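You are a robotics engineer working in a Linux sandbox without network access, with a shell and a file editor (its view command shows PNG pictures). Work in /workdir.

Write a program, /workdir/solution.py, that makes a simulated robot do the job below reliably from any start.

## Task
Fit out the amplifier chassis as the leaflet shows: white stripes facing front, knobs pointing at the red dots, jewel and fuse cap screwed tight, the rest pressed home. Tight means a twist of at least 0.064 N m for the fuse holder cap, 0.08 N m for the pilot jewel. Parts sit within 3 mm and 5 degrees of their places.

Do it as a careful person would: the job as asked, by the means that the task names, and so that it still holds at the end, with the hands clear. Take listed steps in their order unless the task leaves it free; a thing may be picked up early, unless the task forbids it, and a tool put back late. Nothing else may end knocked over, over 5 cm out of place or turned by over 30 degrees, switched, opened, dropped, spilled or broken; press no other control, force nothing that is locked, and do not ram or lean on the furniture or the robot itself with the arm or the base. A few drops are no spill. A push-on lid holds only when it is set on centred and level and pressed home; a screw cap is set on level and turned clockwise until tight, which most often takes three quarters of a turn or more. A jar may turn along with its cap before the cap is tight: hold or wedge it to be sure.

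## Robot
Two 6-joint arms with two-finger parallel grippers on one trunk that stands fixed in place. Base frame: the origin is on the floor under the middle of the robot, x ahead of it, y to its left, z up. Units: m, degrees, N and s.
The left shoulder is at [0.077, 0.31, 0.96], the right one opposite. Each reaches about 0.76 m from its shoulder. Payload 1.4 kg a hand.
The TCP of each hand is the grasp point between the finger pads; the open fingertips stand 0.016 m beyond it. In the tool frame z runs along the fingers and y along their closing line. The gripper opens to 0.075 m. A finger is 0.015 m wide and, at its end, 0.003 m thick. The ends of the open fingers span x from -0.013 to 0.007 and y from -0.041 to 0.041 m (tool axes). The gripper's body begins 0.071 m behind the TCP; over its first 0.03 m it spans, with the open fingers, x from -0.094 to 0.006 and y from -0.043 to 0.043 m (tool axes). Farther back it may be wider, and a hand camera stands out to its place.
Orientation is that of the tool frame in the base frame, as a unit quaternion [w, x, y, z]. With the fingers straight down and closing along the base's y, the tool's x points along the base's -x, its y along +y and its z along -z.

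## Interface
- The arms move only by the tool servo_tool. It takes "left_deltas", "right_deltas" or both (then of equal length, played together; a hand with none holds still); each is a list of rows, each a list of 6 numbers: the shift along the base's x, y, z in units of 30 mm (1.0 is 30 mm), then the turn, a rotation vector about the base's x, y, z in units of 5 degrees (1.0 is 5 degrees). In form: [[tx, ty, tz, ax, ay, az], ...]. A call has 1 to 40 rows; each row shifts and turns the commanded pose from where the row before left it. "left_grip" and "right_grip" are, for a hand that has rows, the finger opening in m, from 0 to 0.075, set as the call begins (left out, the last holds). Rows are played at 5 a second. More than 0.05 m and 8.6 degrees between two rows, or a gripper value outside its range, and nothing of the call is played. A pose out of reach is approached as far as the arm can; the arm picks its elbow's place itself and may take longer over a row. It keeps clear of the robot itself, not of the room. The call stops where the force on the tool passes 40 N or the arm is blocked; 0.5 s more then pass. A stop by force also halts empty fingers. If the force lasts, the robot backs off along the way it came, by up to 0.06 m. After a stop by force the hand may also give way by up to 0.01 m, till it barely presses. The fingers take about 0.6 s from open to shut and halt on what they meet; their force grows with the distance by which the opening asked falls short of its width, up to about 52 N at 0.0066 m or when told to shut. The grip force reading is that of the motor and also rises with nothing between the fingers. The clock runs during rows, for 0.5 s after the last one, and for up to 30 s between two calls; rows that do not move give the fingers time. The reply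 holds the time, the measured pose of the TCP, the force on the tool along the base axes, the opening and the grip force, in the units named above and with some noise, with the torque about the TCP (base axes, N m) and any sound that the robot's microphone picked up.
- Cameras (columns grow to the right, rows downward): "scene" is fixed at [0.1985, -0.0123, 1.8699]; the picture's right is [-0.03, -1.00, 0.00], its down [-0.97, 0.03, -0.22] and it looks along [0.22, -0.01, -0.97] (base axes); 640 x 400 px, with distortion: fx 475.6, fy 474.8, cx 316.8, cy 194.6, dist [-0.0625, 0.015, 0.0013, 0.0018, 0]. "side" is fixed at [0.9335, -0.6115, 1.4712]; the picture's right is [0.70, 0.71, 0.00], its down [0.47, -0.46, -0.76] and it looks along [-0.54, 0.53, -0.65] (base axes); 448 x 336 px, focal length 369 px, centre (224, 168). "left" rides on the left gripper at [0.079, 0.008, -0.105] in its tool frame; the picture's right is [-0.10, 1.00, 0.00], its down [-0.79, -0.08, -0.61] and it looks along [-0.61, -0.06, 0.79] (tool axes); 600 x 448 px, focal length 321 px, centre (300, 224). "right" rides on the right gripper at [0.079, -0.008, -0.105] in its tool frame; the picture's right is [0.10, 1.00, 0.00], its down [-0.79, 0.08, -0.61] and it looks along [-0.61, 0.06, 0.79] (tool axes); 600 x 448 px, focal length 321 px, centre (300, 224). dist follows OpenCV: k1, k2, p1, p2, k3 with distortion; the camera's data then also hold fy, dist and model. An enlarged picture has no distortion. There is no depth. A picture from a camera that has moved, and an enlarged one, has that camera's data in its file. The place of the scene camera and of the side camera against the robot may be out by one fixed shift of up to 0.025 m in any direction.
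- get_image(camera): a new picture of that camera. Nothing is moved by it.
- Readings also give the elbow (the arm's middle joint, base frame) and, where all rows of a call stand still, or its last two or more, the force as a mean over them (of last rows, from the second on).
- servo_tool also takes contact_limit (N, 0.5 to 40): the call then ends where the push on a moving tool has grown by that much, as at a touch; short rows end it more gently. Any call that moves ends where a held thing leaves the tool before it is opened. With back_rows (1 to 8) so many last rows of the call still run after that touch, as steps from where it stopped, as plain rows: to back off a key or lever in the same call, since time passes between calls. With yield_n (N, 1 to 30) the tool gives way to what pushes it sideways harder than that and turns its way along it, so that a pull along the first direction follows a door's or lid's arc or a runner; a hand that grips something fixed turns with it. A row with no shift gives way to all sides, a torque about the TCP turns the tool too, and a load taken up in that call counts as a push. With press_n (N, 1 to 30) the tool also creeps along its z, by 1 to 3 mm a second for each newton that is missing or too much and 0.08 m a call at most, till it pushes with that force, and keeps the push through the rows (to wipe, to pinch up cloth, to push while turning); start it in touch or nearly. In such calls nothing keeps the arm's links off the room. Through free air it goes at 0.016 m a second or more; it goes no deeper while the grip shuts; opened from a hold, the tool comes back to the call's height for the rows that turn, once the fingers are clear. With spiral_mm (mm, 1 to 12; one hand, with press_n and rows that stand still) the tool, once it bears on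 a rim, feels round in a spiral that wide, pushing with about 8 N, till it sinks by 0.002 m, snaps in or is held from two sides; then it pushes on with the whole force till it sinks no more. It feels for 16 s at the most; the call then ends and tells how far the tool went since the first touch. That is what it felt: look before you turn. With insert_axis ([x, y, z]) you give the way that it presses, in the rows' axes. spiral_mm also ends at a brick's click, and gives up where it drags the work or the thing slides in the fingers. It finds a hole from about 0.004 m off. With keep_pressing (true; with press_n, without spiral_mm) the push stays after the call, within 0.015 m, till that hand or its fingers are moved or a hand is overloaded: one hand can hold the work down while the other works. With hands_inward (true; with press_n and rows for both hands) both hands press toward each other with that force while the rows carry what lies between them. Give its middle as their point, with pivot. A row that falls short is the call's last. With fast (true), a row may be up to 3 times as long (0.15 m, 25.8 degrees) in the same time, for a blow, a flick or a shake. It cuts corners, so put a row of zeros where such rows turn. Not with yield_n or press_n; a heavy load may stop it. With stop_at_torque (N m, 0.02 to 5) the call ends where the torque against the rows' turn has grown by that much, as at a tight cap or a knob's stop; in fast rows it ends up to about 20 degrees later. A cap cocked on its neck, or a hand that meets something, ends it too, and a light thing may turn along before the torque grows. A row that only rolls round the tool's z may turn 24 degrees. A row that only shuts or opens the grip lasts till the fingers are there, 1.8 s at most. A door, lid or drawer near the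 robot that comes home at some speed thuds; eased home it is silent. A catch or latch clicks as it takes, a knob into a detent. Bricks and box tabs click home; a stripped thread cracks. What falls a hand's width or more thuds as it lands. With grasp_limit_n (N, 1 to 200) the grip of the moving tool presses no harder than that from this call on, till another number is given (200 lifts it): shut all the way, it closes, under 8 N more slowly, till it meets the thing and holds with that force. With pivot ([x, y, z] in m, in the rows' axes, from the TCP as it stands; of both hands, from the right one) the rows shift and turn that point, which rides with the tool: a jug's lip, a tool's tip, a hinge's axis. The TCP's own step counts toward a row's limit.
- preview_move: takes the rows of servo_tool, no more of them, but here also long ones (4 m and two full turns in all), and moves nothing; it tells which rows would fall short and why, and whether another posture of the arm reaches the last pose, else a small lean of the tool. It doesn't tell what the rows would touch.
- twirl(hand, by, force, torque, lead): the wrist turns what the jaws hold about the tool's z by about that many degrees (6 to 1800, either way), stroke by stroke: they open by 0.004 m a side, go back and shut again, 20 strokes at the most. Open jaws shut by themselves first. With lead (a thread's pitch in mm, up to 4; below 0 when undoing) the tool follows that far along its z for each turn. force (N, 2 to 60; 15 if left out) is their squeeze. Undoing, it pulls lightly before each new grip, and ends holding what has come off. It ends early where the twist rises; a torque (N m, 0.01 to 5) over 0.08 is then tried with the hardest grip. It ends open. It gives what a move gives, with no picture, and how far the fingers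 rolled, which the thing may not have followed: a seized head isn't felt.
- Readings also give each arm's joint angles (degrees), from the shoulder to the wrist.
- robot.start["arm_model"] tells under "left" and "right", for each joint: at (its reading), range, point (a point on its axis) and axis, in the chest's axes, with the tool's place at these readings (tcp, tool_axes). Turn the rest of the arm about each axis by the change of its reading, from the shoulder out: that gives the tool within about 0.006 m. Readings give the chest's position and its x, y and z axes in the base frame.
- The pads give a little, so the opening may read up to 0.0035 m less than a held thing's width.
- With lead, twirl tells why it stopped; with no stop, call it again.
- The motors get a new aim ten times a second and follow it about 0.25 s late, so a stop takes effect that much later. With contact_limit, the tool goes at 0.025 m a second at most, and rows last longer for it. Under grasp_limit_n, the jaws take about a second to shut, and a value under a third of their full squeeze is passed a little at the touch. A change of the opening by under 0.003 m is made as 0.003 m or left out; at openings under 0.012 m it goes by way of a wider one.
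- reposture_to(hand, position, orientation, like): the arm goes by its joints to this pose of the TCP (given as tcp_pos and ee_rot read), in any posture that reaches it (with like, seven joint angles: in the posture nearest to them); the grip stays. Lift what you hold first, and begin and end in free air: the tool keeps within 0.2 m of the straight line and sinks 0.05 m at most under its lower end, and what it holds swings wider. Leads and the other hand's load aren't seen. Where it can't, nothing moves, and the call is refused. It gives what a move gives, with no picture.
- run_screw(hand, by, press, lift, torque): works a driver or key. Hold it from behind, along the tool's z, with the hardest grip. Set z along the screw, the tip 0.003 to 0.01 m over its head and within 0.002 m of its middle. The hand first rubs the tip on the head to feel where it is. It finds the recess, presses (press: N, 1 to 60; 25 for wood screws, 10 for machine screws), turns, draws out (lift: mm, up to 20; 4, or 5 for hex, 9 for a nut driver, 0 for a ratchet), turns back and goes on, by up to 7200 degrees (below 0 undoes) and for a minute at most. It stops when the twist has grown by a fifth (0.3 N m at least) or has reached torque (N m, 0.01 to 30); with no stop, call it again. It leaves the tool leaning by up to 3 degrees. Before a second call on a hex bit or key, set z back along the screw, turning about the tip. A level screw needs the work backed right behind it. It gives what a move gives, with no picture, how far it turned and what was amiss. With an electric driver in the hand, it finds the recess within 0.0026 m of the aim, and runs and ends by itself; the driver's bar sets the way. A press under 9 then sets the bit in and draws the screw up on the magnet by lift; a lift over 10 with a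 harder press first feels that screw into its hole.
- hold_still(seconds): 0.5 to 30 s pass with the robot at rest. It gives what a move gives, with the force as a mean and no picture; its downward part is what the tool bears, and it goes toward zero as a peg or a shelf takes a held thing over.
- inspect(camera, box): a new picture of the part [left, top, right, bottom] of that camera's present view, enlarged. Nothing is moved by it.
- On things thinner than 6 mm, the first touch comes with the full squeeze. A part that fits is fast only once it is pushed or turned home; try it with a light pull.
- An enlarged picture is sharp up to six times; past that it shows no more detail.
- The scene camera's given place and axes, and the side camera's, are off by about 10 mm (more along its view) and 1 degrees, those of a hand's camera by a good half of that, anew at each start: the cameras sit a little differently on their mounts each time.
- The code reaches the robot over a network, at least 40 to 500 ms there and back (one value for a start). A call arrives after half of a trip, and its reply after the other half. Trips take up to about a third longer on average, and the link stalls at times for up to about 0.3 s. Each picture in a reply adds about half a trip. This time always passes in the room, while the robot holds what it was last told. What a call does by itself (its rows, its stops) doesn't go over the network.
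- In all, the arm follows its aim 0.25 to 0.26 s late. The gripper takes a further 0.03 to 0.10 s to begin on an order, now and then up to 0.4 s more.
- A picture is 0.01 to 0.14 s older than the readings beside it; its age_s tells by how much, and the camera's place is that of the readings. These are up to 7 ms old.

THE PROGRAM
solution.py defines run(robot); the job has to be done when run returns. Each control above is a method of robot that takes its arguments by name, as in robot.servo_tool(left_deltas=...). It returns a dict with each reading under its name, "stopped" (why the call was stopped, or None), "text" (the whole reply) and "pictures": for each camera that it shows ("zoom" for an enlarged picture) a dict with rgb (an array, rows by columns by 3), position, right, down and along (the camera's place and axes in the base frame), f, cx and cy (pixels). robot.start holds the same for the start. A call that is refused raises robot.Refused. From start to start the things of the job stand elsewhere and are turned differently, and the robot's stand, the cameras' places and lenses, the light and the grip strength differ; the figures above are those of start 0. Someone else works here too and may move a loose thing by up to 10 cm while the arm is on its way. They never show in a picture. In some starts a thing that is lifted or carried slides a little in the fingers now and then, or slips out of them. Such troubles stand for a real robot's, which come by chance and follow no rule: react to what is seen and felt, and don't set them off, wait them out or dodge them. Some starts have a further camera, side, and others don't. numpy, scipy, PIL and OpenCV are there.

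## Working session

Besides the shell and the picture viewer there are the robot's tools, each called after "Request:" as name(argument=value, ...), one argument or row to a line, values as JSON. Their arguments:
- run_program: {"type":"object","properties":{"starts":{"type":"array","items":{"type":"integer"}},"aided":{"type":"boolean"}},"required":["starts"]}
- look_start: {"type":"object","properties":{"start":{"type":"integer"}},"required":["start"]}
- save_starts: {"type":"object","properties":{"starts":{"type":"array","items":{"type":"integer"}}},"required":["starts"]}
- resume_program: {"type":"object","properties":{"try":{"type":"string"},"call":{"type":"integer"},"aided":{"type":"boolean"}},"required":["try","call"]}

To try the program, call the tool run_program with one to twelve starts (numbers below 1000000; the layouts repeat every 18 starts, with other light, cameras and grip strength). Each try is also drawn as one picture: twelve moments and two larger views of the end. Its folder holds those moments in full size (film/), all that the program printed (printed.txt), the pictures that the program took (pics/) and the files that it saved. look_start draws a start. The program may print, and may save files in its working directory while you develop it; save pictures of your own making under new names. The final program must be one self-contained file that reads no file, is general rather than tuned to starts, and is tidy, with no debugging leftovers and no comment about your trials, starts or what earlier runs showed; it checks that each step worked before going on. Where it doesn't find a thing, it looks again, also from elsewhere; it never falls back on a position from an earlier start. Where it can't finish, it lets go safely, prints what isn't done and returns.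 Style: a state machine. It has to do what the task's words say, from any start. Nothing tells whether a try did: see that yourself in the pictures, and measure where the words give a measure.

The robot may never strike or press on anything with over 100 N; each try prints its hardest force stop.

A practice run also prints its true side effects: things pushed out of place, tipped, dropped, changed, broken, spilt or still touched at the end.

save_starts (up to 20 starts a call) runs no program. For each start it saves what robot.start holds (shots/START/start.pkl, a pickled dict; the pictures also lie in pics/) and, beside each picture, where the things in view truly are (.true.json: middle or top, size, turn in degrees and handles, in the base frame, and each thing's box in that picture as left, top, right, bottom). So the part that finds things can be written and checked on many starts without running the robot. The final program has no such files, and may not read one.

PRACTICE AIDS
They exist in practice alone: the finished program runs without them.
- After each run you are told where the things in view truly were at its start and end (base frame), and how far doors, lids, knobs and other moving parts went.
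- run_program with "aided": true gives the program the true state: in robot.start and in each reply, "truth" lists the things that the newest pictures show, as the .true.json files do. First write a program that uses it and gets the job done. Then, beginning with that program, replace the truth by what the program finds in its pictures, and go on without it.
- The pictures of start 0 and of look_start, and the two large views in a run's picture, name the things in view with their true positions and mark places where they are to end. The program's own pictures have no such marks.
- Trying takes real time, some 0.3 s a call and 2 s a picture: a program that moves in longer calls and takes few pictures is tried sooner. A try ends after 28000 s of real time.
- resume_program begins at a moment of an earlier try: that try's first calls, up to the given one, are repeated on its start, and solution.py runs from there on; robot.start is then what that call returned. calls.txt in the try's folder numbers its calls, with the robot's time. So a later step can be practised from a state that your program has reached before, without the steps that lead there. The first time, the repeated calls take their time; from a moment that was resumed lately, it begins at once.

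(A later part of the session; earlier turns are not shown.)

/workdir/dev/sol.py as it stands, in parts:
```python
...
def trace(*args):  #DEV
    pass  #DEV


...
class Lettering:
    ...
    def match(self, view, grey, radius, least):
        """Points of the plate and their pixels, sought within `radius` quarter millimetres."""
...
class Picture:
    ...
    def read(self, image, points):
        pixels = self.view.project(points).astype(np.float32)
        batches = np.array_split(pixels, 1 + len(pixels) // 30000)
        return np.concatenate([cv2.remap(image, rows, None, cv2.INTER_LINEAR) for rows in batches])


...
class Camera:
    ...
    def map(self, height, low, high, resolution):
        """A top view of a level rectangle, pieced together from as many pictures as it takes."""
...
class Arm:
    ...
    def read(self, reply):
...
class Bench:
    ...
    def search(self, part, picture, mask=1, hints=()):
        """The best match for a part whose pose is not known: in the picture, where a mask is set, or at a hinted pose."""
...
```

Request:
run_program(
  starts=[196,197,198,199,200,201,202,203,204,205,207,225],
  aided=true,
)

```text
start 196: the program ran to its end; ended at 2654 s after 1428 calls; force stops 0; side effects: none; picture: runs/063_start196/film.png
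truly, at the start (base frame, m): mains fuse middle [0.463, -0.195, 0.761], turned -90.0 degrees; rectifier tube middle [0.576, 0.489, 0.758], turned 22.0 degrees; power tube middle [0.707, 0.327, 0.755], turned 37.0 degrees; power tube middle [0.499, 0.308, 0.791], turned -90.0 degrees; preamp tube middle [0.439, 0.468, 0.75], turned 71.0 degrees; preamp tube middle [0.382, 0.468, 0.75], turned 55.0 degrees; preamp tube middle [0.409, 0.293, 0.779], turned -90.0 degrees; tube shield middle [0.682, -0.266, 0.754], turned 114.0 degrees; tube shield middle [0.593, -0.222, 0.77], turned 4.0 degrees; tube shield middle [0.579, -0.333, 0.769], turned 130.0 degrees; can capacitor middle [0.499, 0.398, 0.786], turned -90.0 degrees; pilot bulb middle [0.463, -0.275, 0.76], turned -90.0 degrees; fuse holder cap middle [0.403, -0.215, 0.766], turned -90.0 degrees; pilot jewel middle [0.403, -0.3, 0.772], turned -90.0 degrees; pointer knob middle [0.525, -0.195, 0.765], turned -90.0 degrees; pointer knob middle [0.525, -0.255, 0.765], turned -90.0 degrees
truly, at the end (base frame, m): rectifier tube middle [0.645, 0.1, 0.854], turned -90.0 degrees; power tube middle [0.645, -0.024, 0.844], turned -89.0 degrees; power tube middle [0.645, 0.038, 0.844], turned -90.0 degrees; preamp tube middle [0.583, -0.056, 0.829], turned -174.0 degrees; preamp tube middle [0.583, 0.007, 0.829], turned 166.0 degrees; preamp tube middle [0.583, 0.07, 0.829], turned -171.0 degrees; tube shield middle [0.583, -0.056, 0.83], turned 138.0 degrees; tube shield middle [0.583, 0.07, 0.83], turned 165.0 degrees; tube shield middle [0.583, 0.007, 0.83], turned 171.0 degrees; can capacitor middle [0.573, 0.175, 0.839], turned -91.0 degrees; pilot bulb middle [0.523, 0.125, 0.812], turned -10.0 degrees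; fuse holder cap middle [0.517, 0.2, 0.812], turned -37.0 degrees; pilot jewel middle [0.523, 0.125, 0.818], turned 2.0 degrees; pointer knob middle [0.525, -0.086, 0.81], turned -91.0 degrees; pointer knob middle [0.525, 0.038, 0.81], turned -91.0 degrees; pointer knob middle [0.525, -0.024, 0.81], turned -90.0 degrees
Not done: power tube

start 197: the program ran to its end; ended at 2031 s after 1290 calls; force stops 0; side effects: none; picture: runs/063_start197/film.png
truly, at the start (base frame, m): rectifier tube middle [0.6, 0.386, 0.758], turned -25.0 degrees; power tube middle [0.666, 0.196, 0.756], turned 80.0 degrees; power tube middle [0.503, 0.21, 0.791], turned -90.0 degrees; preamp tube middle [0.496, 0.363, 0.75], turned 166.0 degrees; preamp tube middle [0.332, 0.187, 0.75], turned 168.0 degrees; preamp tube middle [0.375, 0.372, 0.75], turned 93.0 degrees; tube shield middle [0.678, -0.265, 0.754], turned -140.0 degrees; tube shield middle [0.572, -0.326, 0.77], turned -96.0 degrees; tube shield middle [0.384, -0.559, 0.754], turned -108.0 degrees; can capacitor middle [0.503, 0.3, 0.786], turned -90.0 degrees; pilot bulb middle [0.456, -0.376, 0.76], turned -94.0 degrees; fuse holder cap middle [0.382, -0.312, 0.766], turned 124.0 degrees; pilot jewel middle [0.395, -0.397, 0.772], turned -94.0 degrees; pointer knob middle [0.524, -0.3, 0.765], turned -94.0 degrees; pointer knob middle [0.52, -0.36, 0.765], turned -94.0 degrees; pointer knob middle [0.516, -0.42, 0.765], turned -94.0 degrees
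truly, at the end (base frame, m): rectifier tube middle [0.645, 0.0, 0.854], turned -90.0 degrees; power tube middle [0.645, -0.124, 0.844], turned -90.0 degrees; power tube middle [0.645, -0.062, 0.844], turned -90.0 degrees; preamp tube middle [0.583, -0.156, 0.829], turned 167.0 degrees; preamp tube middle [0.583, -0.03, 0.829], turned 162.0 degrees; preamp tube middle [0.583, -0.093, 0.829], turned -135.0 degrees; tube shield middle [0.583, -0.156, 0.83], turned 138.0 degrees; tube shield middle [0.583, -0.093, 0.83], turned 134.0 degrees; tube shield middle [0.583, -0.03, 0.83], turned 35.0 degrees; can capacitor middle [0.573, 0.075, 0.839], turned -91.0 degrees; fuse holder cap middle [0.517, 0.1, 0.812], turned 107.0 degrees; pilot jewel middle [0.523, 0.025, 0.818], turned -1.0 degrees; pointer knob middle [0.525, -0.124, 0.81], turned -91.0 degrees; pointer knob middle [0.525, -0.062, 0.81], turned -91.0 degrees; pointer knob middle [0.525, -0.186, 0.81], turned -89.0 degrees
The chassis is fitted out.

start 198: the program ran to its end; ended at 2151 s after 1438 calls; force stops 0; side effects: none; picture: runs/063_start198/film.png
truly, at the start (base frame, m): mains fuse middle [0.463, -0.195, 0.761], turned -90.0 degrees; rectifier tube middle [0.415, 0.473, 0.758], turned -171.0 degrees; power tube middle [0.681, 0.33, 0.755], turned -14.0 degrees; power tube middle [0.503, 0.31, 0.791], turned -90.0 degrees; preamp tube middle [0.413, 0.415, 0.779], turned -90.0 degrees; preamp tube middle [0.339, 0.452, 0.75], turned 62.0 degrees; preamp tube middle [0.636, 0.457, 0.75], turned 100.0 degrees; tube shield middle [0.597, -0.23, 0.77], turned -65.0 degrees; tube shield middle [0.695, -0.286, 0.754], turned 127.0 degrees; tube shield middle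 [0.472, -0.409, 0.754], turned 22.0 degrees; can capacitor middle [0.503, 0.4, 0.786], turned -90.0 degrees; pilot bulb middle [0.463, -0.275, 0.76], turned -90.0 degrees; fuse holder cap middle [0.388, -0.233, 0.766], turned 76.0 degrees; pilot jewel middle [0.403, -0.3, 0.772], turned -90.0 degrees; pointer knob middle [0.525, -0.195, 0.765], turned -90.0 degrees; pointer knob middle [0.525, -0.255, 0.765], turned -90.0 degrees
truly, at the end (base frame, m): rectifier tube middle [0.645, 0.1, 0.854], turned -89.0 degrees; power tube middle [0.645, -0.024, 0.844], turned -90.0 degrees; power tube middle [0.645, 0.038, 0.844], turned -89.0 degrees; preamp tube middle [0.583, 0.07, 0.829], turned -170.0 degrees; preamp tube middle [0.583, 0.007, 0.829], turned 165.0 degrees; preamp tube middle [0.583, -0.056, 0.829], turned -144.0 degrees; tube shield middle [0.583, 0.07, 0.83], turned 124.0 degrees; tube shield middle [0.583, 0.007, 0.83], turned -145.0 degrees; tube shield middle [0.583, -0.056, 0.83], turned -14.0 degrees; can capacitor middle [0.573, 0.175, 0.839], turned -91.0 degrees; fuse holder cap middle [0.517, 0.2, 0.812], turned 133.0 degrees; pilot jewel middle [0.523, 0.125, 0.818], turned -105.0 degrees; pointer knob middle [0.525, -0.086, 0.81], turned -91.0 degrees; pointer knob middle [0.525, -0.024, 0.81], turned -90.0 degrees; pointer knob middle [0.525, 0.038, 0.81], turned -91.0 degrees
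The chassis is fitted out.

start 199: the program ran to its end; ended at 2048 s after 1319 calls; force stops 0; side effects: none; picture: runs/063_start199/film.png
truly, at the start (base frame, m): mains fuse middle [0.463, -0.245, 0.761], turned -90.0 degrees; rectifier tube middle [0.611, 0.492, 0.759], turned -83.0 degrees; power tube middle [0.687, 0.291, 0.755], turned 169.0 degrees; power tube middle [0.503, 0.26, 0.791], turned -90.0 degrees; preamp tube middle [0.336, 0.335, 0.75], turned -102.0 degrees; preamp tube middle [0.486, 0.441, 0.75], turned 138.0 degrees; preamp tube middle [0.442, 0.44, 0.75], turned 171.0 degrees; tube shield middle [0.685, -0.276, 0.754], turned -159.0 degrees; tube shield middle [0.615, -0.224, 0.769], turned 2.0 degrees; tube shield middle [0.582, -0.418, 0.754], turned 9.0 degrees; can capacitor middle [0.503, 0.35, 0.786], turned -90.0 degrees; fuse holder cap middle [0.422, -0.263, 0.766], turned -90.0 degrees; pilot jewel middle [0.406, -0.334, 0.767], turned 64.0 degrees; pointer knob middle [0.525, -0.245, 0.765], turned -90.0 degrees; pointer knob middle [0.525, -0.305, 0.765], turned -90.0 degrees; pointer knob middle [0.525, -0.365, 0.765], turned -90.0 degrees
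truly, at the end (base frame, m): rectifier tube middle [0.645, 0.05, 0.854], turned -90.0 degrees; power tube middle [0.645, -0.074, 0.844], turned -91.0 degrees; power tube middle [0.645, -0.012, 0.844], turned -90.0 degrees; preamp tube middle [0.583, -0.106, 0.829], turned 154.0 degrees; preamp tube middle [0.583, -0.043, 0.829], turned 160.0 degrees; preamp tube middle [0.583, 0.02, 0.829], turned -178.0 degrees; tube shield middle [0.583, -0.043, 0.83], turned 164.0 degrees; tube shield middle [0.583, 0.02, 0.83], turned 175.0 degrees; tube shield middle [0.583, -0.106, 0.83], turned -145.0 degrees; can capacitor middle [0.572, 0.125, 0.839], turned -91.0 degrees; fuse holder cap middle [0.517, 0.15, 0.812], turned -6.0 degrees; pilot jewel middle [0.523, 0.075, 0.818], turned 180.0 degrees; pointer knob middle [0.525, -0.074, 0.81], turned -91.0 degrees; pointer knob middle [0.525, -0.012, 0.81], turned -91.0 degrees; pointer knob middle [0.525, -0.136, 0.81], turned -91.0 degrees
The chassis is fitted out.

start 200: the program ran to its end; ended at 2087 s after 1385 calls; force stops 0; side effects: none; picture: runs/063_start200/film.png
truly, at the start (base frame, m): rectifier tube middle [0.561, 0.368, 0.794], turned 51.0 degrees; power tube middle [0.672, 0.161, 0.755], turned -107.0 degrees; power tube middle [0.503, 0.21, 0.791], turned -90.0 degrees; preamp tube middle [0.427, 0.388, 0.75], turned 134.0 degrees; preamp tube middle [0.488, 0.373, 0.75], turned -176.0 degrees; preamp tube middle [0.638, 0.373, 0.75], turned 11.0 degrees; tube shield middle [0.685, -0.347, 0.753], turned -1.0 degrees; tube shield middle [0.629, -0.366, 0.765], turned -38.0 degrees; tube shield middle [0.542, -0.525, 0.754], turned 45.0 degrees; can capacitor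 middle [0.503, 0.3, 0.786], turned -90.0 degrees; pilot bulb middle [0.453, -0.376, 0.76], turned -94.0 degrees; fuse holder cap middle [0.397, -0.312, 0.766], turned -94.0 degrees; pilot jewel middle [0.389, -0.412, 0.767], turned 118.0 degrees; pointer knob middle [0.521, -0.3, 0.765], turned -94.0 degrees; pointer knob middle [0.517, -0.36, 0.765], turned -94.0 degrees; pointer knob middle [0.513, -0.42, 0.765], turned -94.0 degrees
truly, at the end (base frame, m): rectifier tube middle [0.645, 0.0, 0.854], turned -90.0 degrees; power tube middle [0.645, -0.124, 0.844], turned -89.0 degrees; power tube middle [0.645, -0.062, 0.844], turned -88.0 degrees; preamp tube middle [0.583, -0.03, 0.829], turned 161.0 degrees; preamp tube middle [0.583, -0.156, 0.829], turned -11.0 degrees; preamp tube middle [0.583, -0.093, 0.829], turned -34.0 degrees; tube shield middle [0.583, -0.156, 0.83], turned -145.0 degrees; tube shield middle [0.583, -0.093, 0.83], turned -115.0 degrees; tube shield middle [0.583, -0.03, 0.83], turned 156.0 degrees; can capacitor middle [0.572, 0.075, 0.84], turned -91.0 degrees; pilot bulb middle [0.523, 0.025, 0.812], turned 163.0 degrees; fuse holder cap middle [0.517, 0.1, 0.812], turned -111.0 degrees; pilot jewel middle [0.523, 0.025, 0.818], turned -178.0 degrees; pointer knob middle [0.525, -0.062, 0.81], turned -91.0 degrees; pointer knob middle [0.525, -0.124, 0.81], turned -91.0 degrees; pointer knob middle [0.525, -0.186, 0.81], turned -90.0 degrees
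The chassis is fitted out.

start 201: the program ran to its end; ended at 2224 s after 1449 calls; force stops 0; side effects: none; picture: runs/063_start201/film.png
truly, at the start (base frame, m): mains fuse middle [0.463, -0.095, 0.761], turned -90.0 degrees; rectifier tube middle [0.512, 0.578, 0.758], turned 173.0 degrees; power tube middle [0.693, 0.427, 0.755], turned -90.0 degrees; power tube middle [0.503, 0.41, 0.791], turned -90.0 degrees; preamp tube middle [0.336, 0.547, 0.75], turned -123.0 degrees; preamp tube middle [0.413, 0.455, 0.779], turned -90.0 degrees; preamp tube middle [0.339, 0.383, 0.75], turned -90.0 degrees; tube shield middle [0.62, -0.046, 0.753], turned 93.0 degrees; tube shield middle [0.605, -0.132, 0.769], turned 90.0 degrees; tube shield middle [0.635, -0.215, 0.769], turned -58.0 degrees; can capacitor middle [0.503, 0.5, 0.786], turned -90.0 degrees; pilot bulb middle [0.463, -0.175, 0.76], turned -90.0 degrees; fuse holder cap middle [0.387, -0.115, 0.766], turned -67.0 degrees; pilot jewel middle [0.405, -0.185, 0.767], turned -107.0 degrees; pointer knob middle [0.525, -0.095, 0.765], turned -90.0 degrees; pointer knob middle [0.525, -0.155, 0.765], turned -90.0 degrees
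truly, at the end (base frame, m): rectifier tube middle [0.645, 0.2, 0.854], turned -90.0 degrees; power tube middle [0.645, 0.076, 0.844], turned -90.0 degrees; power tube middle [0.645, 0.138, 0.844], turned -90.0 degrees; preamp tube middle [0.583, 0.107, 0.829], turned -128.0 degrees; preamp tube middle [0.583, 0.17, 0.829], turned -146.0 degrees; preamp tube middle [0.583, 0.044, 0.829], turned -156.0 degrees; tube shield middle [0.583, 0.044, 0.83], turned 103.0 degrees; tube shield middle [0.583, 0.17, 0.83], turned -175.0 degrees; tube shield middle [0.583, 0.107, 0.83], turned 151.0 degrees; can capacitor middle [0.573, 0.275, 0.839], turned -89.0 degrees; fuse holder cap middle [0.517, 0.3, 0.812], turned -165.0 degrees; pilot jewel middle [0.523, 0.225, 0.818], turned 130.0 degrees; pointer knob middle [0.525, 0.138, 0.81], turned -90.0 degrees; pointer knob middle [0.525, 0.014, 0.81], turned -90.0 degrees; pointer knob middle [0.525, 0.076, 0.81], turned -91.0 degrees
The chassis is fitted out.

start 202: the program ran to its end; ended at 2119 s after 1456 calls; force stops 0; side effects: none; picture: runs/063_start202/film.png
truly, at the start (base frame, m): mains fuse middle [0.463, -0.195, 0.761], turned -90.0 degrees; rectifier tube middle [0.583, 0.4, 0.801], turned -90.0 degrees; power tube middle [0.68, 0.327, 0.755], turned 169.0 degrees; power tube middle [0.503, 0.31, 0.791], turned -90.0 degrees; preamp tube middle [0.356, 0.486, 0.75], turned 130.0 degrees; preamp tube middle [0.412, 0.468, 0.75], turned 61.0 degrees; preamp tube middle [0.643, 0.446, 0.75], turned -1.0 degrees; tube shield middle [0.677, -0.228, 0.754], turned 63.0 degrees; tube shield middle [0.596, -0.167, 0.769], turned -131.0 degrees; tube shield middle [0.346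, -0.366, 0.754], turned -178.0 degrees; can capacitor middle [0.503, 0.4, 0.786], turned -90.0 degrees; fuse holder cap middle [0.403, -0.215, 0.766], turned -90.0 degrees; pilot jewel middle [0.403, -0.3, 0.772], turned -90.0 degrees; pointer knob middle [0.525, -0.195, 0.765], turned -90.0 degrees; pointer knob middle [0.525, -0.255, 0.765], turned -90.0 degrees; pointer knob middle [0.525, -0.315, 0.765], turned -90.0 degrees
truly, at the end (base frame, m): rectifier tube middle [0.645, 0.1, 0.854], turned -89.0 degrees; power tube middle [0.645, -0.024, 0.844], turned -90.0 degrees; power tube middle [0.645, 0.038, 0.844], turned -90.0 degrees; preamp tube middle [0.583, 0.07, 0.829], turned 158.0 degrees; preamp tube middle [0.583, 0.007, 0.829], turned 151.0 degrees; preamp tube middle [0.583, -0.056, 0.829], turned -165.0 degrees; tube shield middle [0.583, -0.056, 0.83], turned 136.0 degrees; tube shield middle [0.583, 0.007, 0.83], turned 88.0 degrees; tube shield middle [0.583, 0.07, 0.83], turned 160.0 degrees; can capacitor middle [0.573, 0.175, 0.839], turned -90.0 degrees; fuse holder cap middle [0.517, 0.2, 0.812], turned -36.0 degrees; pilot jewel middle [0.523, 0.125, 0.818], turned -105.0 degrees; pointer knob middle [0.525, -0.086, 0.81], turned -91.0 degrees; pointer knob middle [0.525, 0.038, 0.81], turned -91.0 degrees; pointer knob middle [0.525, -0.024, 0.81], turned -91.0 degrees
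The chassis is fitted out.

start 203: the program ran to its end; ended at 1987 s after 1120 calls; force stops 0; side effects: none; picture: runs/063_start203/film.png
truly, at the start (base frame, m): mains fuse middle [0.463, -0.195, 0.761], turned -90.0 degrees; rectifier tube middle [0.583, 0.4, 0.801], turned -90.0 degrees; power tube middle [0.583, 0.31, 0.791], turned -90.0 degrees; power tube middle [0.503, 0.31, 0.791], turned -90.0 degrees; preamp tube middle [0.575, 0.479, 0.75], turned 130.0 degrees; preamp tube middle [0.332, 0.346, 0.75], turned -91.0 degrees; preamp tube middle [0.447, 0.478, 0.75], turned 139.0 degrees; tube shield middle [0.652, -0.201, 0.762], turned 74.0 degrees; tube shield middle [0.585, -0.228, 0.77], turned -68.0 degrees; tube shield middle [0.601, -0.384, 0.754], turned 1.0 degrees; can capacitor middle [0.503, 0.4, 0.786], turned -90.0 degrees; fuse holder cap middle [0.422, -0.205, 0.766], turned 18.0 degrees; pilot jewel middle [0.403, -0.3, 0.772], turned -90.0 degrees; pointer knob middle [0.525, -0.195, 0.765], turned -90.0 degrees; pointer knob middle [0.513, -0.262, 0.765], turned 127.0 degrees; pointer knob middle [0.525, -0.315, 0.765], turned -90.0 degrees
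truly, at the end (base frame, m): rectifier tube middle [0.645, 0.1, 0.854], turned -89.0 degrees; power tube middle [0.645, -0.024, 0.844], turned -91.0 degrees; power tube middle [0.645, 0.038, 0.844], turned -91.0 degrees; preamp tube middle [0.583, -0.056, 0.829], turned 136.0 degrees; preamp tube middle [0.583, 0.07, 0.829], turned 154.0 degrees; preamp tube middle [0.583, 0.007, 0.829], turned -74.0 degrees; tube shield middle [0.583, 0.07, 0.83], turned -139.0 degrees; tube shield middle [0.583, 0.007, 0.83], turned 135.0 degrees; tube shield middle [0.583, -0.056, 0.83], turned 170.0 degrees; can capacitor middle [0.573, 0.175, 0.839], turned -90.0 degrees; fuse holder cap middle [0.517, 0.2, 0.812], turned 64.0 degrees; pilot jewel middle [0.523, 0.125, 0.818], turned 16.0 degrees; pointer knob middle [0.525, -0.024, 0.81], turned -91.0 degrees; pointer knob middle [0.525, -0.086, 0.81], turned -88.0 degrees; pointer knob middle [0.525, 0.038, 0.81], turned -91.0 degrees
The chassis is fitted out.

start 204: the program ran to its end; ended at 2189 s after 1444 calls; force stops 0; side effects: none; picture: runs/063_start204/film.png
truly, at the start (base frame, m): mains fuse middle [0.463, -0.145, 0.761], turned -90.0 degrees; rectifier tube middle [0.585, 0.529, 0.758], turned 179.0 degrees; power tube middle [0.682, 0.386, 0.755], turned 87.0 degrees; power tube middle [0.489, 0.357, 0.791], turned -91.0 degrees; preamp tube middle [0.398, 0.511, 0.75], turned -4.0 degrees; preamp tube middle [0.482, 0.516, 0.75], turned 147.0 degrees; preamp tube middle [0.32, 0.346, 0.75], turned 162.0 degrees; tube shield middle [0.636, -0.146, 0.766], turned -1.0 degrees; tube shield middle [0.585, -0.219, 0.77], turned -141.0 degrees; tube shield middle [0.499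, -0.32, 0.754], turned 178.0 degrees; can capacitor middle [0.491, 0.447, 0.786], turned -91.0 degrees; pilot bulb middle [0.463, -0.225, 0.76], turned -90.0 degrees; fuse holder cap middle [0.403, -0.165, 0.766], turned -90.0 degrees; pilot jewel middle [0.403, -0.25, 0.772], turned -90.0 degrees; pointer knob middle [0.529, -0.158, 0.765], turned -31.0 degrees; pointer knob middle [0.525, -0.205, 0.765], turned -90.0 degrees
truly, at the end (base frame, m): rectifier tube middle [0.645, 0.15, 0.854], turned -90.0 degrees; power tube middle [0.645, 0.026, 0.844], turned -90.0 degrees; power tube middle [0.645, 0.088, 0.844], turned -89.0 degrees; preamp tube middle [0.583, -0.006, 0.829], turned 47.0 degrees; preamp tube middle [0.583, 0.12, 0.829], turned -130.0 degrees; preamp tube middle [0.583, 0.057, 0.829], turned -174.0 degrees; tube shield middle [0.583, -0.006, 0.83], turned 112.0 degrees; tube shield middle [0.583, 0.12, 0.83], turned 104.0 degrees; tube shield middle [0.583, 0.057, 0.83], turned 145.0 degrees; can capacitor middle [0.573, 0.225, 0.839], turned -91.0 degrees; fuse holder cap middle [0.517, 0.25, 0.812], turned -46.0 degrees; pilot jewel middle [0.523, 0.175, 0.818], turned -45.0 degrees; pointer knob middle [0.525, 0.026, 0.81], turned -90.0 degrees; pointer knob middle [0.525, -0.036, 0.81], turned -91.0 degrees; pointer knob middle [0.525, 0.088, 0.81], turned -91.0 degrees
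The chassis is fitted out.

start 205: the program ran to its end; ended at 2170 s after 1211 calls; force stops 0; side effects: none; picture: runs/063_start205/film.png
truly, at the start (base frame, m): mains fuse middle [0.446, -0.205, 0.761], turned -88.0 degrees; rectifier tube middle [0.547, 0.485, 0.758], turned 176.0 degrees; power tube middle [0.674, 0.332, 0.755], turned 146.0 degrees; power tube middle [0.486, 0.305, 0.791], turned -88.0 degrees; preamp tube middle [0.4, 0.483, 0.75], turned 27.0 degrees; preamp tube middle [0.395, 0.347, 0.779], turned -88.0 degrees; preamp tube middle [0.397, 0.287, 0.779], turned -88.0 degrees; tube shield middle [0.668, -0.202, 0.753], turned 171.0 degrees; tube shield middle [0.626, -0.176, 0.763], turned 63.0 degrees; tube shield middle [0.557, -0.452, 0.754], turned -57.0 degrees; can capacitor middle [0.483, 0.395, 0.786], turned -88.0 degrees; pilot bulb middle [0.45, -0.285, 0.76], turned -88.0 degrees; fuse holder cap middle [0.398, -0.213, 0.766], turned 160.0 degrees; pilot jewel middle [0.391, -0.312, 0.772], turned -88.0 degrees; pointer knob middle [0.509, -0.202, 0.765], turned -88.0 degrees; pointer knob middle [0.496, -0.249, 0.765], turned 60.0 degrees
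truly, at the end (base frame, m): rectifier tube middle [0.645, 0.1, 0.854], turned -89.0 degrees; power tube middle [0.645, -0.024, 0.844], turned -89.0 degrees; power tube middle [0.645, 0.038, 0.844], turned -89.0 degrees; preamp tube middle [0.583, -0.056, 0.829], turned 164.0 degrees; preamp tube middle [0.583, 0.07, 0.829], turned -61.0 degrees; preamp tube middle [0.583, 0.007, 0.829], turned -49.0 degrees; tube shield middle [0.583, -0.056, 0.83], turned -80.0 degrees; tube shield middle [0.583, 0.007, 0.83], turned 42.0 degrees; tube shield middle [0.583, 0.07, 0.83], turned -115.0 degrees; can capacitor middle [0.573, 0.175, 0.839], turned -89.0 degrees; fuse holder cap middle [0.517, 0.2, 0.812], turned -144.0 degrees; pilot jewel middle [0.523, 0.125, 0.818], turned 14.0 degrees; pointer knob middle [0.525, -0.024, 0.81], turned -91.0 degrees; pointer knob middle [0.525, -0.086, 0.81], turned -89.0 degrees; pointer knob middle [0.525, 0.038, 0.81], turned -91.0 degrees
The chassis is fitted out.

start 207: the program ran to its end; ended at 1733 s after 1108 calls; force stops 0; side effects: none; picture: runs/063_start207/film.png
truly, at the start (base frame, m): mains fuse middle [0.463, -0.245, 0.761], turned -90.0 degrees; rectifier tube middle [0.531, 0.471, 0.758], turned 164.0 degrees; power tube middle [0.656, 0.306, 0.756], turned 114.0 degrees; power tube middle [0.503, 0.26, 0.791], turned -90.0 degrees; preamp tube middle [0.543, 0.408, 0.75], turned 88.0 degrees; preamp tube middle [0.377, 0.435, 0.75], turned 26.0 degrees; preamp tube middle [0.586, 0.43, 0.75], turned 94.0 degrees; tube shield middle [0.673, -0.212, 0.754], turned -174.0 degrees; tube shield middle [0.67, -0.302, 0.754], turned -115.0 degrees; tube shield middle [0.368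, -0.431, 0.754], turned -56.0 degrees; can capacitor middle [0.503, 0.35, 0.786], turned -90.0 degrees; pilot bulb middle [0.463, -0.325, 0.76], turned -90.0 degrees; fuse holder cap middle [0.42, -0.248, 0.766], turned 5.0 degrees; pilot jewel middle [0.427, -0.333, 0.767], turned -45.0 degrees; pointer knob middle [0.525, -0.245, 0.765], turned -90.0 degrees; pointer knob middle [0.525, -0.305, 0.765], turned -90.0 degrees
truly, at the end (base frame, m): rectifier tube middle [0.645, 0.05, 0.854], turned -91.0 degrees; power tube middle [0.645, -0.074, 0.844], turned -90.0 degrees; power tube middle [0.645, -0.012, 0.844], turned -91.0 degrees; preamp tube middle [0.583, -0.106, 0.829], turned -146.0 degrees; preamp tube middle [0.583, 0.02, 0.829], turned 166.0 degrees; preamp tube middle [0.583, -0.043, 0.829], turned -155.0 degrees; tube shield middle [0.583, -0.106, 0.83], turned -86.0 degrees; tube shield middle [0.583, -0.043, 0.83], turned 173.0 degrees; tube shield middle [0.583, 0.02, 0.83], turned 173.0 degrees; can capacitor middle [0.572, 0.125, 0.84], turned -89.0 degrees; fuse holder cap middle [0.517, 0.15, 0.812], turned 90.0 degrees; pilot jewel middle [0.523, 0.075, 0.818], turned -134.0 degrees; pointer knob middle [0.525, -0.074, 0.81], turned -91.0 degrees; pointer knob middle [0.525, -0.012, 0.81], turned -91.0 degrees; pointer knob middle [0.525, -0.136, 0.81], turned -91.0 degrees
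The chassis is fitted out.

start 225: the program ran to its end; ended at 2196 s after 1137 calls; force stops 0; side effects: none; picture: runs/063_start225/film.png
truly, at the start (base frame, m): mains fuse middle [0.463, -0.245, 0.761], turned -90.0 degrees; rectifier tube middle [0.531, 0.471, 0.758], turned 164.0 degrees; power tube middle [0.656, 0.306, 0.756], turned 114.0 degrees; power tube middle [0.503, 0.26, 0.791], turned -90.0 degrees; preamp tube middle [0.543, 0.408, 0.75], turned 88.0 degrees; preamp tube middle [0.377, 0.435, 0.75], turned 26.0 degrees; preamp tube middle [0.586, 0.43, 0.75], turned 94.0 degrees; tube shield middle [0.673, -0.212, 0.754], turned -174.0 degrees; tube shield middle [0.67, -0.302, 0.754], turned -115.0 degrees; tube shield middle [0.368, -0.431, 0.754], turned -56.0 degrees; can capacitor middle [0.503, 0.35, 0.786], turned -90.0 degrees; pilot bulb middle [0.463, -0.325, 0.76], turned -90.0 degrees; fuse holder cap middle [0.42, -0.248, 0.766], turned 5.0 degrees; pilot jewel middle [0.427, -0.333, 0.767], turned -45.0 degrees; pointer knob middle [0.525, -0.245, 0.765], turned -90.0 degrees; pointer knob middle [0.525, -0.305, 0.765], turned -90.0 degrees
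truly, at the end (base frame, m): rectifier tube middle [0.645, 0.05, 0.854], turned -90.0 degrees; power tube middle [0.645, -0.074, 0.844], turned -90.0 degrees; power tube middle [0.645, -0.012, 0.844], turned -91.0 degrees; preamp tube middle [0.583, -0.106, 0.829], turned -146.0 degrees; preamp tube middle [0.583, 0.02, 0.829], turned 169.0 degrees; preamp tube middle [0.583, -0.043, 0.829], turned 174.0 degrees; tube shield middle [0.583, -0.106, 0.83], turned -75.0 degrees; tube shield middle [0.583, -0.043, 0.83], turned 174.0 degrees; tube shield middle [0.583, 0.02, 0.83], turned 174.0 degrees; can capacitor middle [0.573, 0.125, 0.839], turned -91.0 degrees; fuse holder cap middle [0.517, 0.15, 0.812], turned 87.0 degrees; pilot jewel middle [0.523, 0.075, 0.818], turned -143.0 degrees; pointer knob middle [0.525, -0.074, 0.81], turned -91.0 degrees; pointer knob middle [0.525, -0.012, 0.81], turned -90.0 degrees; pointer knob middle [0.525, -0.136, 0.81], turned -90.0 degrees
The chassis is fitted out.
```

```bash
cd /workdir; for f in runs/063_start*/trace.txt; do echo "${f:9:8} snaps $(grep -c '>>>.*snap' $f) other: $(grep '>>>' $f | grep -v snap | sed 's/.*heard//' | tr '\n' ' ' | cut -c1-100) $(grep '^!!' $f | cut -c1-70 | tr '\n' '|')"; done; grep -h -A3 "overshot" runs/063_start*/trace.txt | grep "overshot\|grip" | cut -c1-100; echo; grep -h -B1 -A5 "^  collar" runs/063_start*/trace.txt | grep "rubbed\|collar\|held" | sed 's/ax.*ERR/ERR/' | cut -c1-100; grep -n "power tube" -A4 runs/063_start196/trace.txt | grep "== inspect\|== fasten\|angle\|seated" | cut -c1-190
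```

```text
start196 snaps 14 other:  !! Trouble the shield is held upside down #583 |!! Trouble something is in the hand's way #590 |
start197 snaps 14 other:  
start198 snaps 14 other:  !! Stopped stopped in row 3 (right hand): the held thing left the tool|
start199 snaps 14 other:  !! Stopped stopped in row 5 (right hand): the arm was blocked; the com|!! Stopped stopped in row 5 (right hand): the arm was blocked; the com|!! Stopped stopped in row 4 (left hand): the arm was blocked; the comm|
start200 snaps 14 other:  !! Trouble the part can't go in as it is held #745 |
start201 snaps 14 other:  !! Trouble the part does not go in #400 |!! Trouble something is in the hand's way #406 |!! Stopped left hand out of reach, approached as far as the arm can: r|
start202 snaps 14 other:  
start203 snaps 14 other:  
start204 snaps 14 other:  
start205 snaps 14 other:  !! Stopped stopped in row 1 (right hand): the held thing left the tool|
start207 snaps 14 other:  !! Stopped stopped in row 1 (left hand): the held thing left the tool;|
start225 snaps 14 other:  !! Trouble the fingers missed the part #1049 |
  overshot [-1.5  0.9 -5.8]
  grip 35.4 of 36.8 off [ 0.   0.3  0.2  0.1  0.1 -0.1]
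  overshot [-1.4  1.3 -6.1]
  grip 27.5 of 28.4 off [ 0.9  0.6  1.1  0.1 -0.1  0.1]
  overshot [-3.1 -1.2 -5.2]
  grip 35.9 of 36.8 off [ 0.5  0.5  0.6 -0.2 -0.   0.1]
  overshot [-0.7 -0.2 -5. ]
  grip 30.4 of 28.4 off [-1.3 -0.5 -5.1 -0.2  0.6  0.1]
  overshot [-1.2  1.2 -5.8]
  grip 36.0 of 36.8 off [-0.2  1.3 -1.  -0.1  0.   0.2]
  overshot [-0.1 -2.3 -6.1]
  grip 27.7 of 28.4 off [ 0.3  0.4 -0.3 -0.2  0.5  0.1]

    rubbed [-1.3 -0.8] [-0.5 -1.3 -1.7]
  collar [-0.5 -1.3  7.3]
    rubbed [0. 0.] [-0.7  1.  -6.1]
  collar [-0.7  1.   2.9]
  held tube shield [-2.2 20.3 34.1] ERR [-0.2  1.3  0.1] tilt 1/2 yaw -175.0
231:== inspect power tube #230 t=426
235:  seated power tube [ 59.5 -12.2  47.6] ax [-0.01  0.    1.  ] e0.24 c0.82 s0.99 moved [-0.5 -0.2  1.1] 1d ERR [-0.5 -0.2  0.6] tilt 1/0 yaw -68.0
237-  angle 21.8
238:== fasten power tube #233 t=428
248:== inspect power tube #245 t=450
252:  seated power tube [ 59.6 -12.5  47.5] ax [-0.01 -0.    1.  ] e0.25 c0.73 s0.99 moved [-0.4 -0.5  0.9] 1d ERR [-0.4 -0.5  0.5] tilt 1/0 yaw -91.0
254-  angle -0.0
255:== fasten power tube #248 t=452
271:== inspect power tube #261 t=472
275:  seated power tube [ 59.1 -12.1  46.7] ax [-0.02 -0.    1.  ] e0.26 c0.77 s0.99 moved [-0.9 -0.1  0.2] 1d ERR [-0.9 -0.1  0.7] tilt 1/0 yaw -90.0
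277-  angle 0.1
280:== inspect power tube #264 t=474
283:== inspect power tube #273 t=482
287:  seated power tube [ 59.8 -12.1  45.7] ax [-0.01 -0.    1.  ] e0.20 c0.57 s0.98 moved [-0.2 -0.1 -0.4] 1d ERR [-0.2 -0.1 -0.3] tilt 1/0 yaw -90.0
289-  angle 0.1
315:== inspect power tube #310 t=560
319:  seated power tube [ 59.1 -73.4  47.9] ax [-0.02  0.01  1.  ] e0.26 c0.81 s0.84 moved [-0.9  0.6  1.4] 1d ERR [-0.9  0.6  0.9] tilt 1/0 yaw -153.0
321-  angle -64.4
322:== fasten power tube #313 t=564
332:== inspect power tube #324 t=589
336:  seated power tube [ 58.8 -74.4  47.9] ax [-0.03 -0.    1.  ] e0.25 c0.79 s0.99 moved [-1.2 -0.4  1.2] 1d ERR [-1.2 -0.4  0.9] tilt 1/0 yaw -88.0
338-  angle 2.3
339:== fasten power tube #327 t=592
362:== inspect power tube #344 t=620
366:  seated power tube [ 59.  -73.9  46.5] ax [-0.02 -0.    1.  ] e0.29 c0.77 s0.99 moved [-1.   0.1 -0.3] 1d ERR [-1.   0.1  0.5] tilt 1/0 yaw -89.0
368-  angle 0.7
371:== inspect power tube #347 t=622
374:== inspect power tube #356 t=630
378:  seated power tube [ 59.8 -74.1  46. ] ax [-0.   -0.01  1.  ] e0.15 c0.62 s0.99 moved [-0.2 -0.1  0. ] 1d ERR [-0.2 -0.1  0. ] tilt 1/0 yaw -89.0
380-  angle 7.5
```

```bash
cd /workdir; python3 - <<'E'
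import re,glob,collections
R=collections.defaultdict(list)
for f in sorted(glob.glob('runs/063*/trace.txt')):
    L=open(f).read().split('\n')
    for i,l in enumerate(L):
        if l.startswith('   options') and l.count('np.float64')>2 or (l.startswith('   options') and l.count('(')>1 and 'np.' not in l):
            o=[tuple(map(float,x)) for x in re.findall(r'\((?:np.float64\()?(-?[\d.]+)\)?, (?:np.float\d+\()?(-?[\d.]+)',l)]
            k=re.match(r'\s+seated (.*?) \[',L[i+1])[1]
            R[k].append((o,re.search(r'ERR (\[.*?\])',L[i+1])[1] if 'ERR' in L[i+1] else '',f[14:17]))
for k,v in R.items():
    print(k,len(v),'first e: %.2f..%.2f'%(min(o[0][1] for o,*_ in v),max(o[0][1] for o,*_ in v)),'lead over rim: min %.2f'%min(o[0][1]-o[-1][1] for o,*_ in v),'z of best',sorted(round(max(o[:-1],key=lambda x:x[1])[0]) for o,*_ in v))
E
```

```text
rectifier tube 5 first e: 0.18..0.22 lead over rim: min 0.05 z of best [1, 1, 2, 2, 2]
power tube 10 first e: 0.15..0.32 lead over rim: min 0.04 z of best [1, 1, 2, 2, 2, 2, 2, 2, 2, 2]
preamp tube 15 first e: 0.15..0.37 lead over rim: min 0.05 z of best [2, 2, 2, 2, 2, 2, 2, 2, 2, 2, 2, 2, 2, 3, 3]
tube shield 17 first e: 0.18..0.32 lead over rim: min 0.06 z of best [1, 1, 1, 1, 1, 1, 1, 1, 1, 1, 1, 1, 1, 1, 1, 8, 9]
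pilot bulb 5 first e: 0.25..0.36 lead over rim: min 0.18 z of best [1, 1, 1, 1, 2]
mains fuse 5 first e: 0.30..0.36 lead over rim: min 0.19 z of best [-13, -13, -13, -12, -12]
can capacitor 5 first e: 0.23..0.31 lead over rim: min 0.07 z of best [1, 1, 1, 2, 2]
pilot jewel 7 first e: 0.27..0.29 lead over rim: min 0.09 z of best [3, 3, 3, 3, 3, 3, 7]
fuse holder cap 5 first e: 0.38..0.46 lead over rim: min 0.17 z of best [4, 4, 4, 4, 5]
pointer knob 15 first e: 0.27..0.36 lead over rim: min 0.11 z of best [2, 3, 3, 3, 3, 3, 3, 3, 3, 4, 4, 4, 4, 4, 5]
```

```bash
cd /workdir && ls dev | head -80 && wc -l src/* dev/src/* 2>/dev/null | tail -30
```

```text
ang.py
as0.py
as1.py
b0.py
base0.py
bench.pkl
bench_new.pkl
bench_old.pkl
build.py
cal0.py
cal1.py
cal2.py
ch.py
cl.py
cmpb.py
data.py
doubts.py
dr.py
dr1.py
dr2.py
drops.py
dropsum.py
e1.py
e2.py
e3.py
e4.py
e5.py
e_1.py
e_2.py
e_3.py
ed.py
f0.py
f1.py
f2.py
f3.py
f4.py
f5.py
f6.py
f7.py
far.py
fin.py
final_041.py
final_053_candidate.py
final_054.py
fits0.pkl
fr0.py
fr1.py
fr2.py
fu.py
g0.py
g1.py
geo0.py
geo1.py
hs.pkl
hs.py
ink_a.npy
ink_b.npy
insp.py
jac.py
k0.py
k1.py
kin0.py
kn.py
kn2.py
kn3.py
ld.py
lint.py
ln.py
ln2.py
ln3.py
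loc0.py
log.py
m_cal.py
m_cal2.py
m_cal3.py
m_survey.py
mock.out
mock.py
mock_a.out
mont.py
   120 src/00_head.py
   136 src/10_kin.py
   209 src/20_view.py
   108 src/30_room.py
   168 src/40_parts.py
   328 src/45_sight.py
   327 src/50_robot.py
   263 src/55_bench.py
   195 src/58_hold.py
   232 src/60_plan.py
   506 src/70_job.py
  2592 total
```

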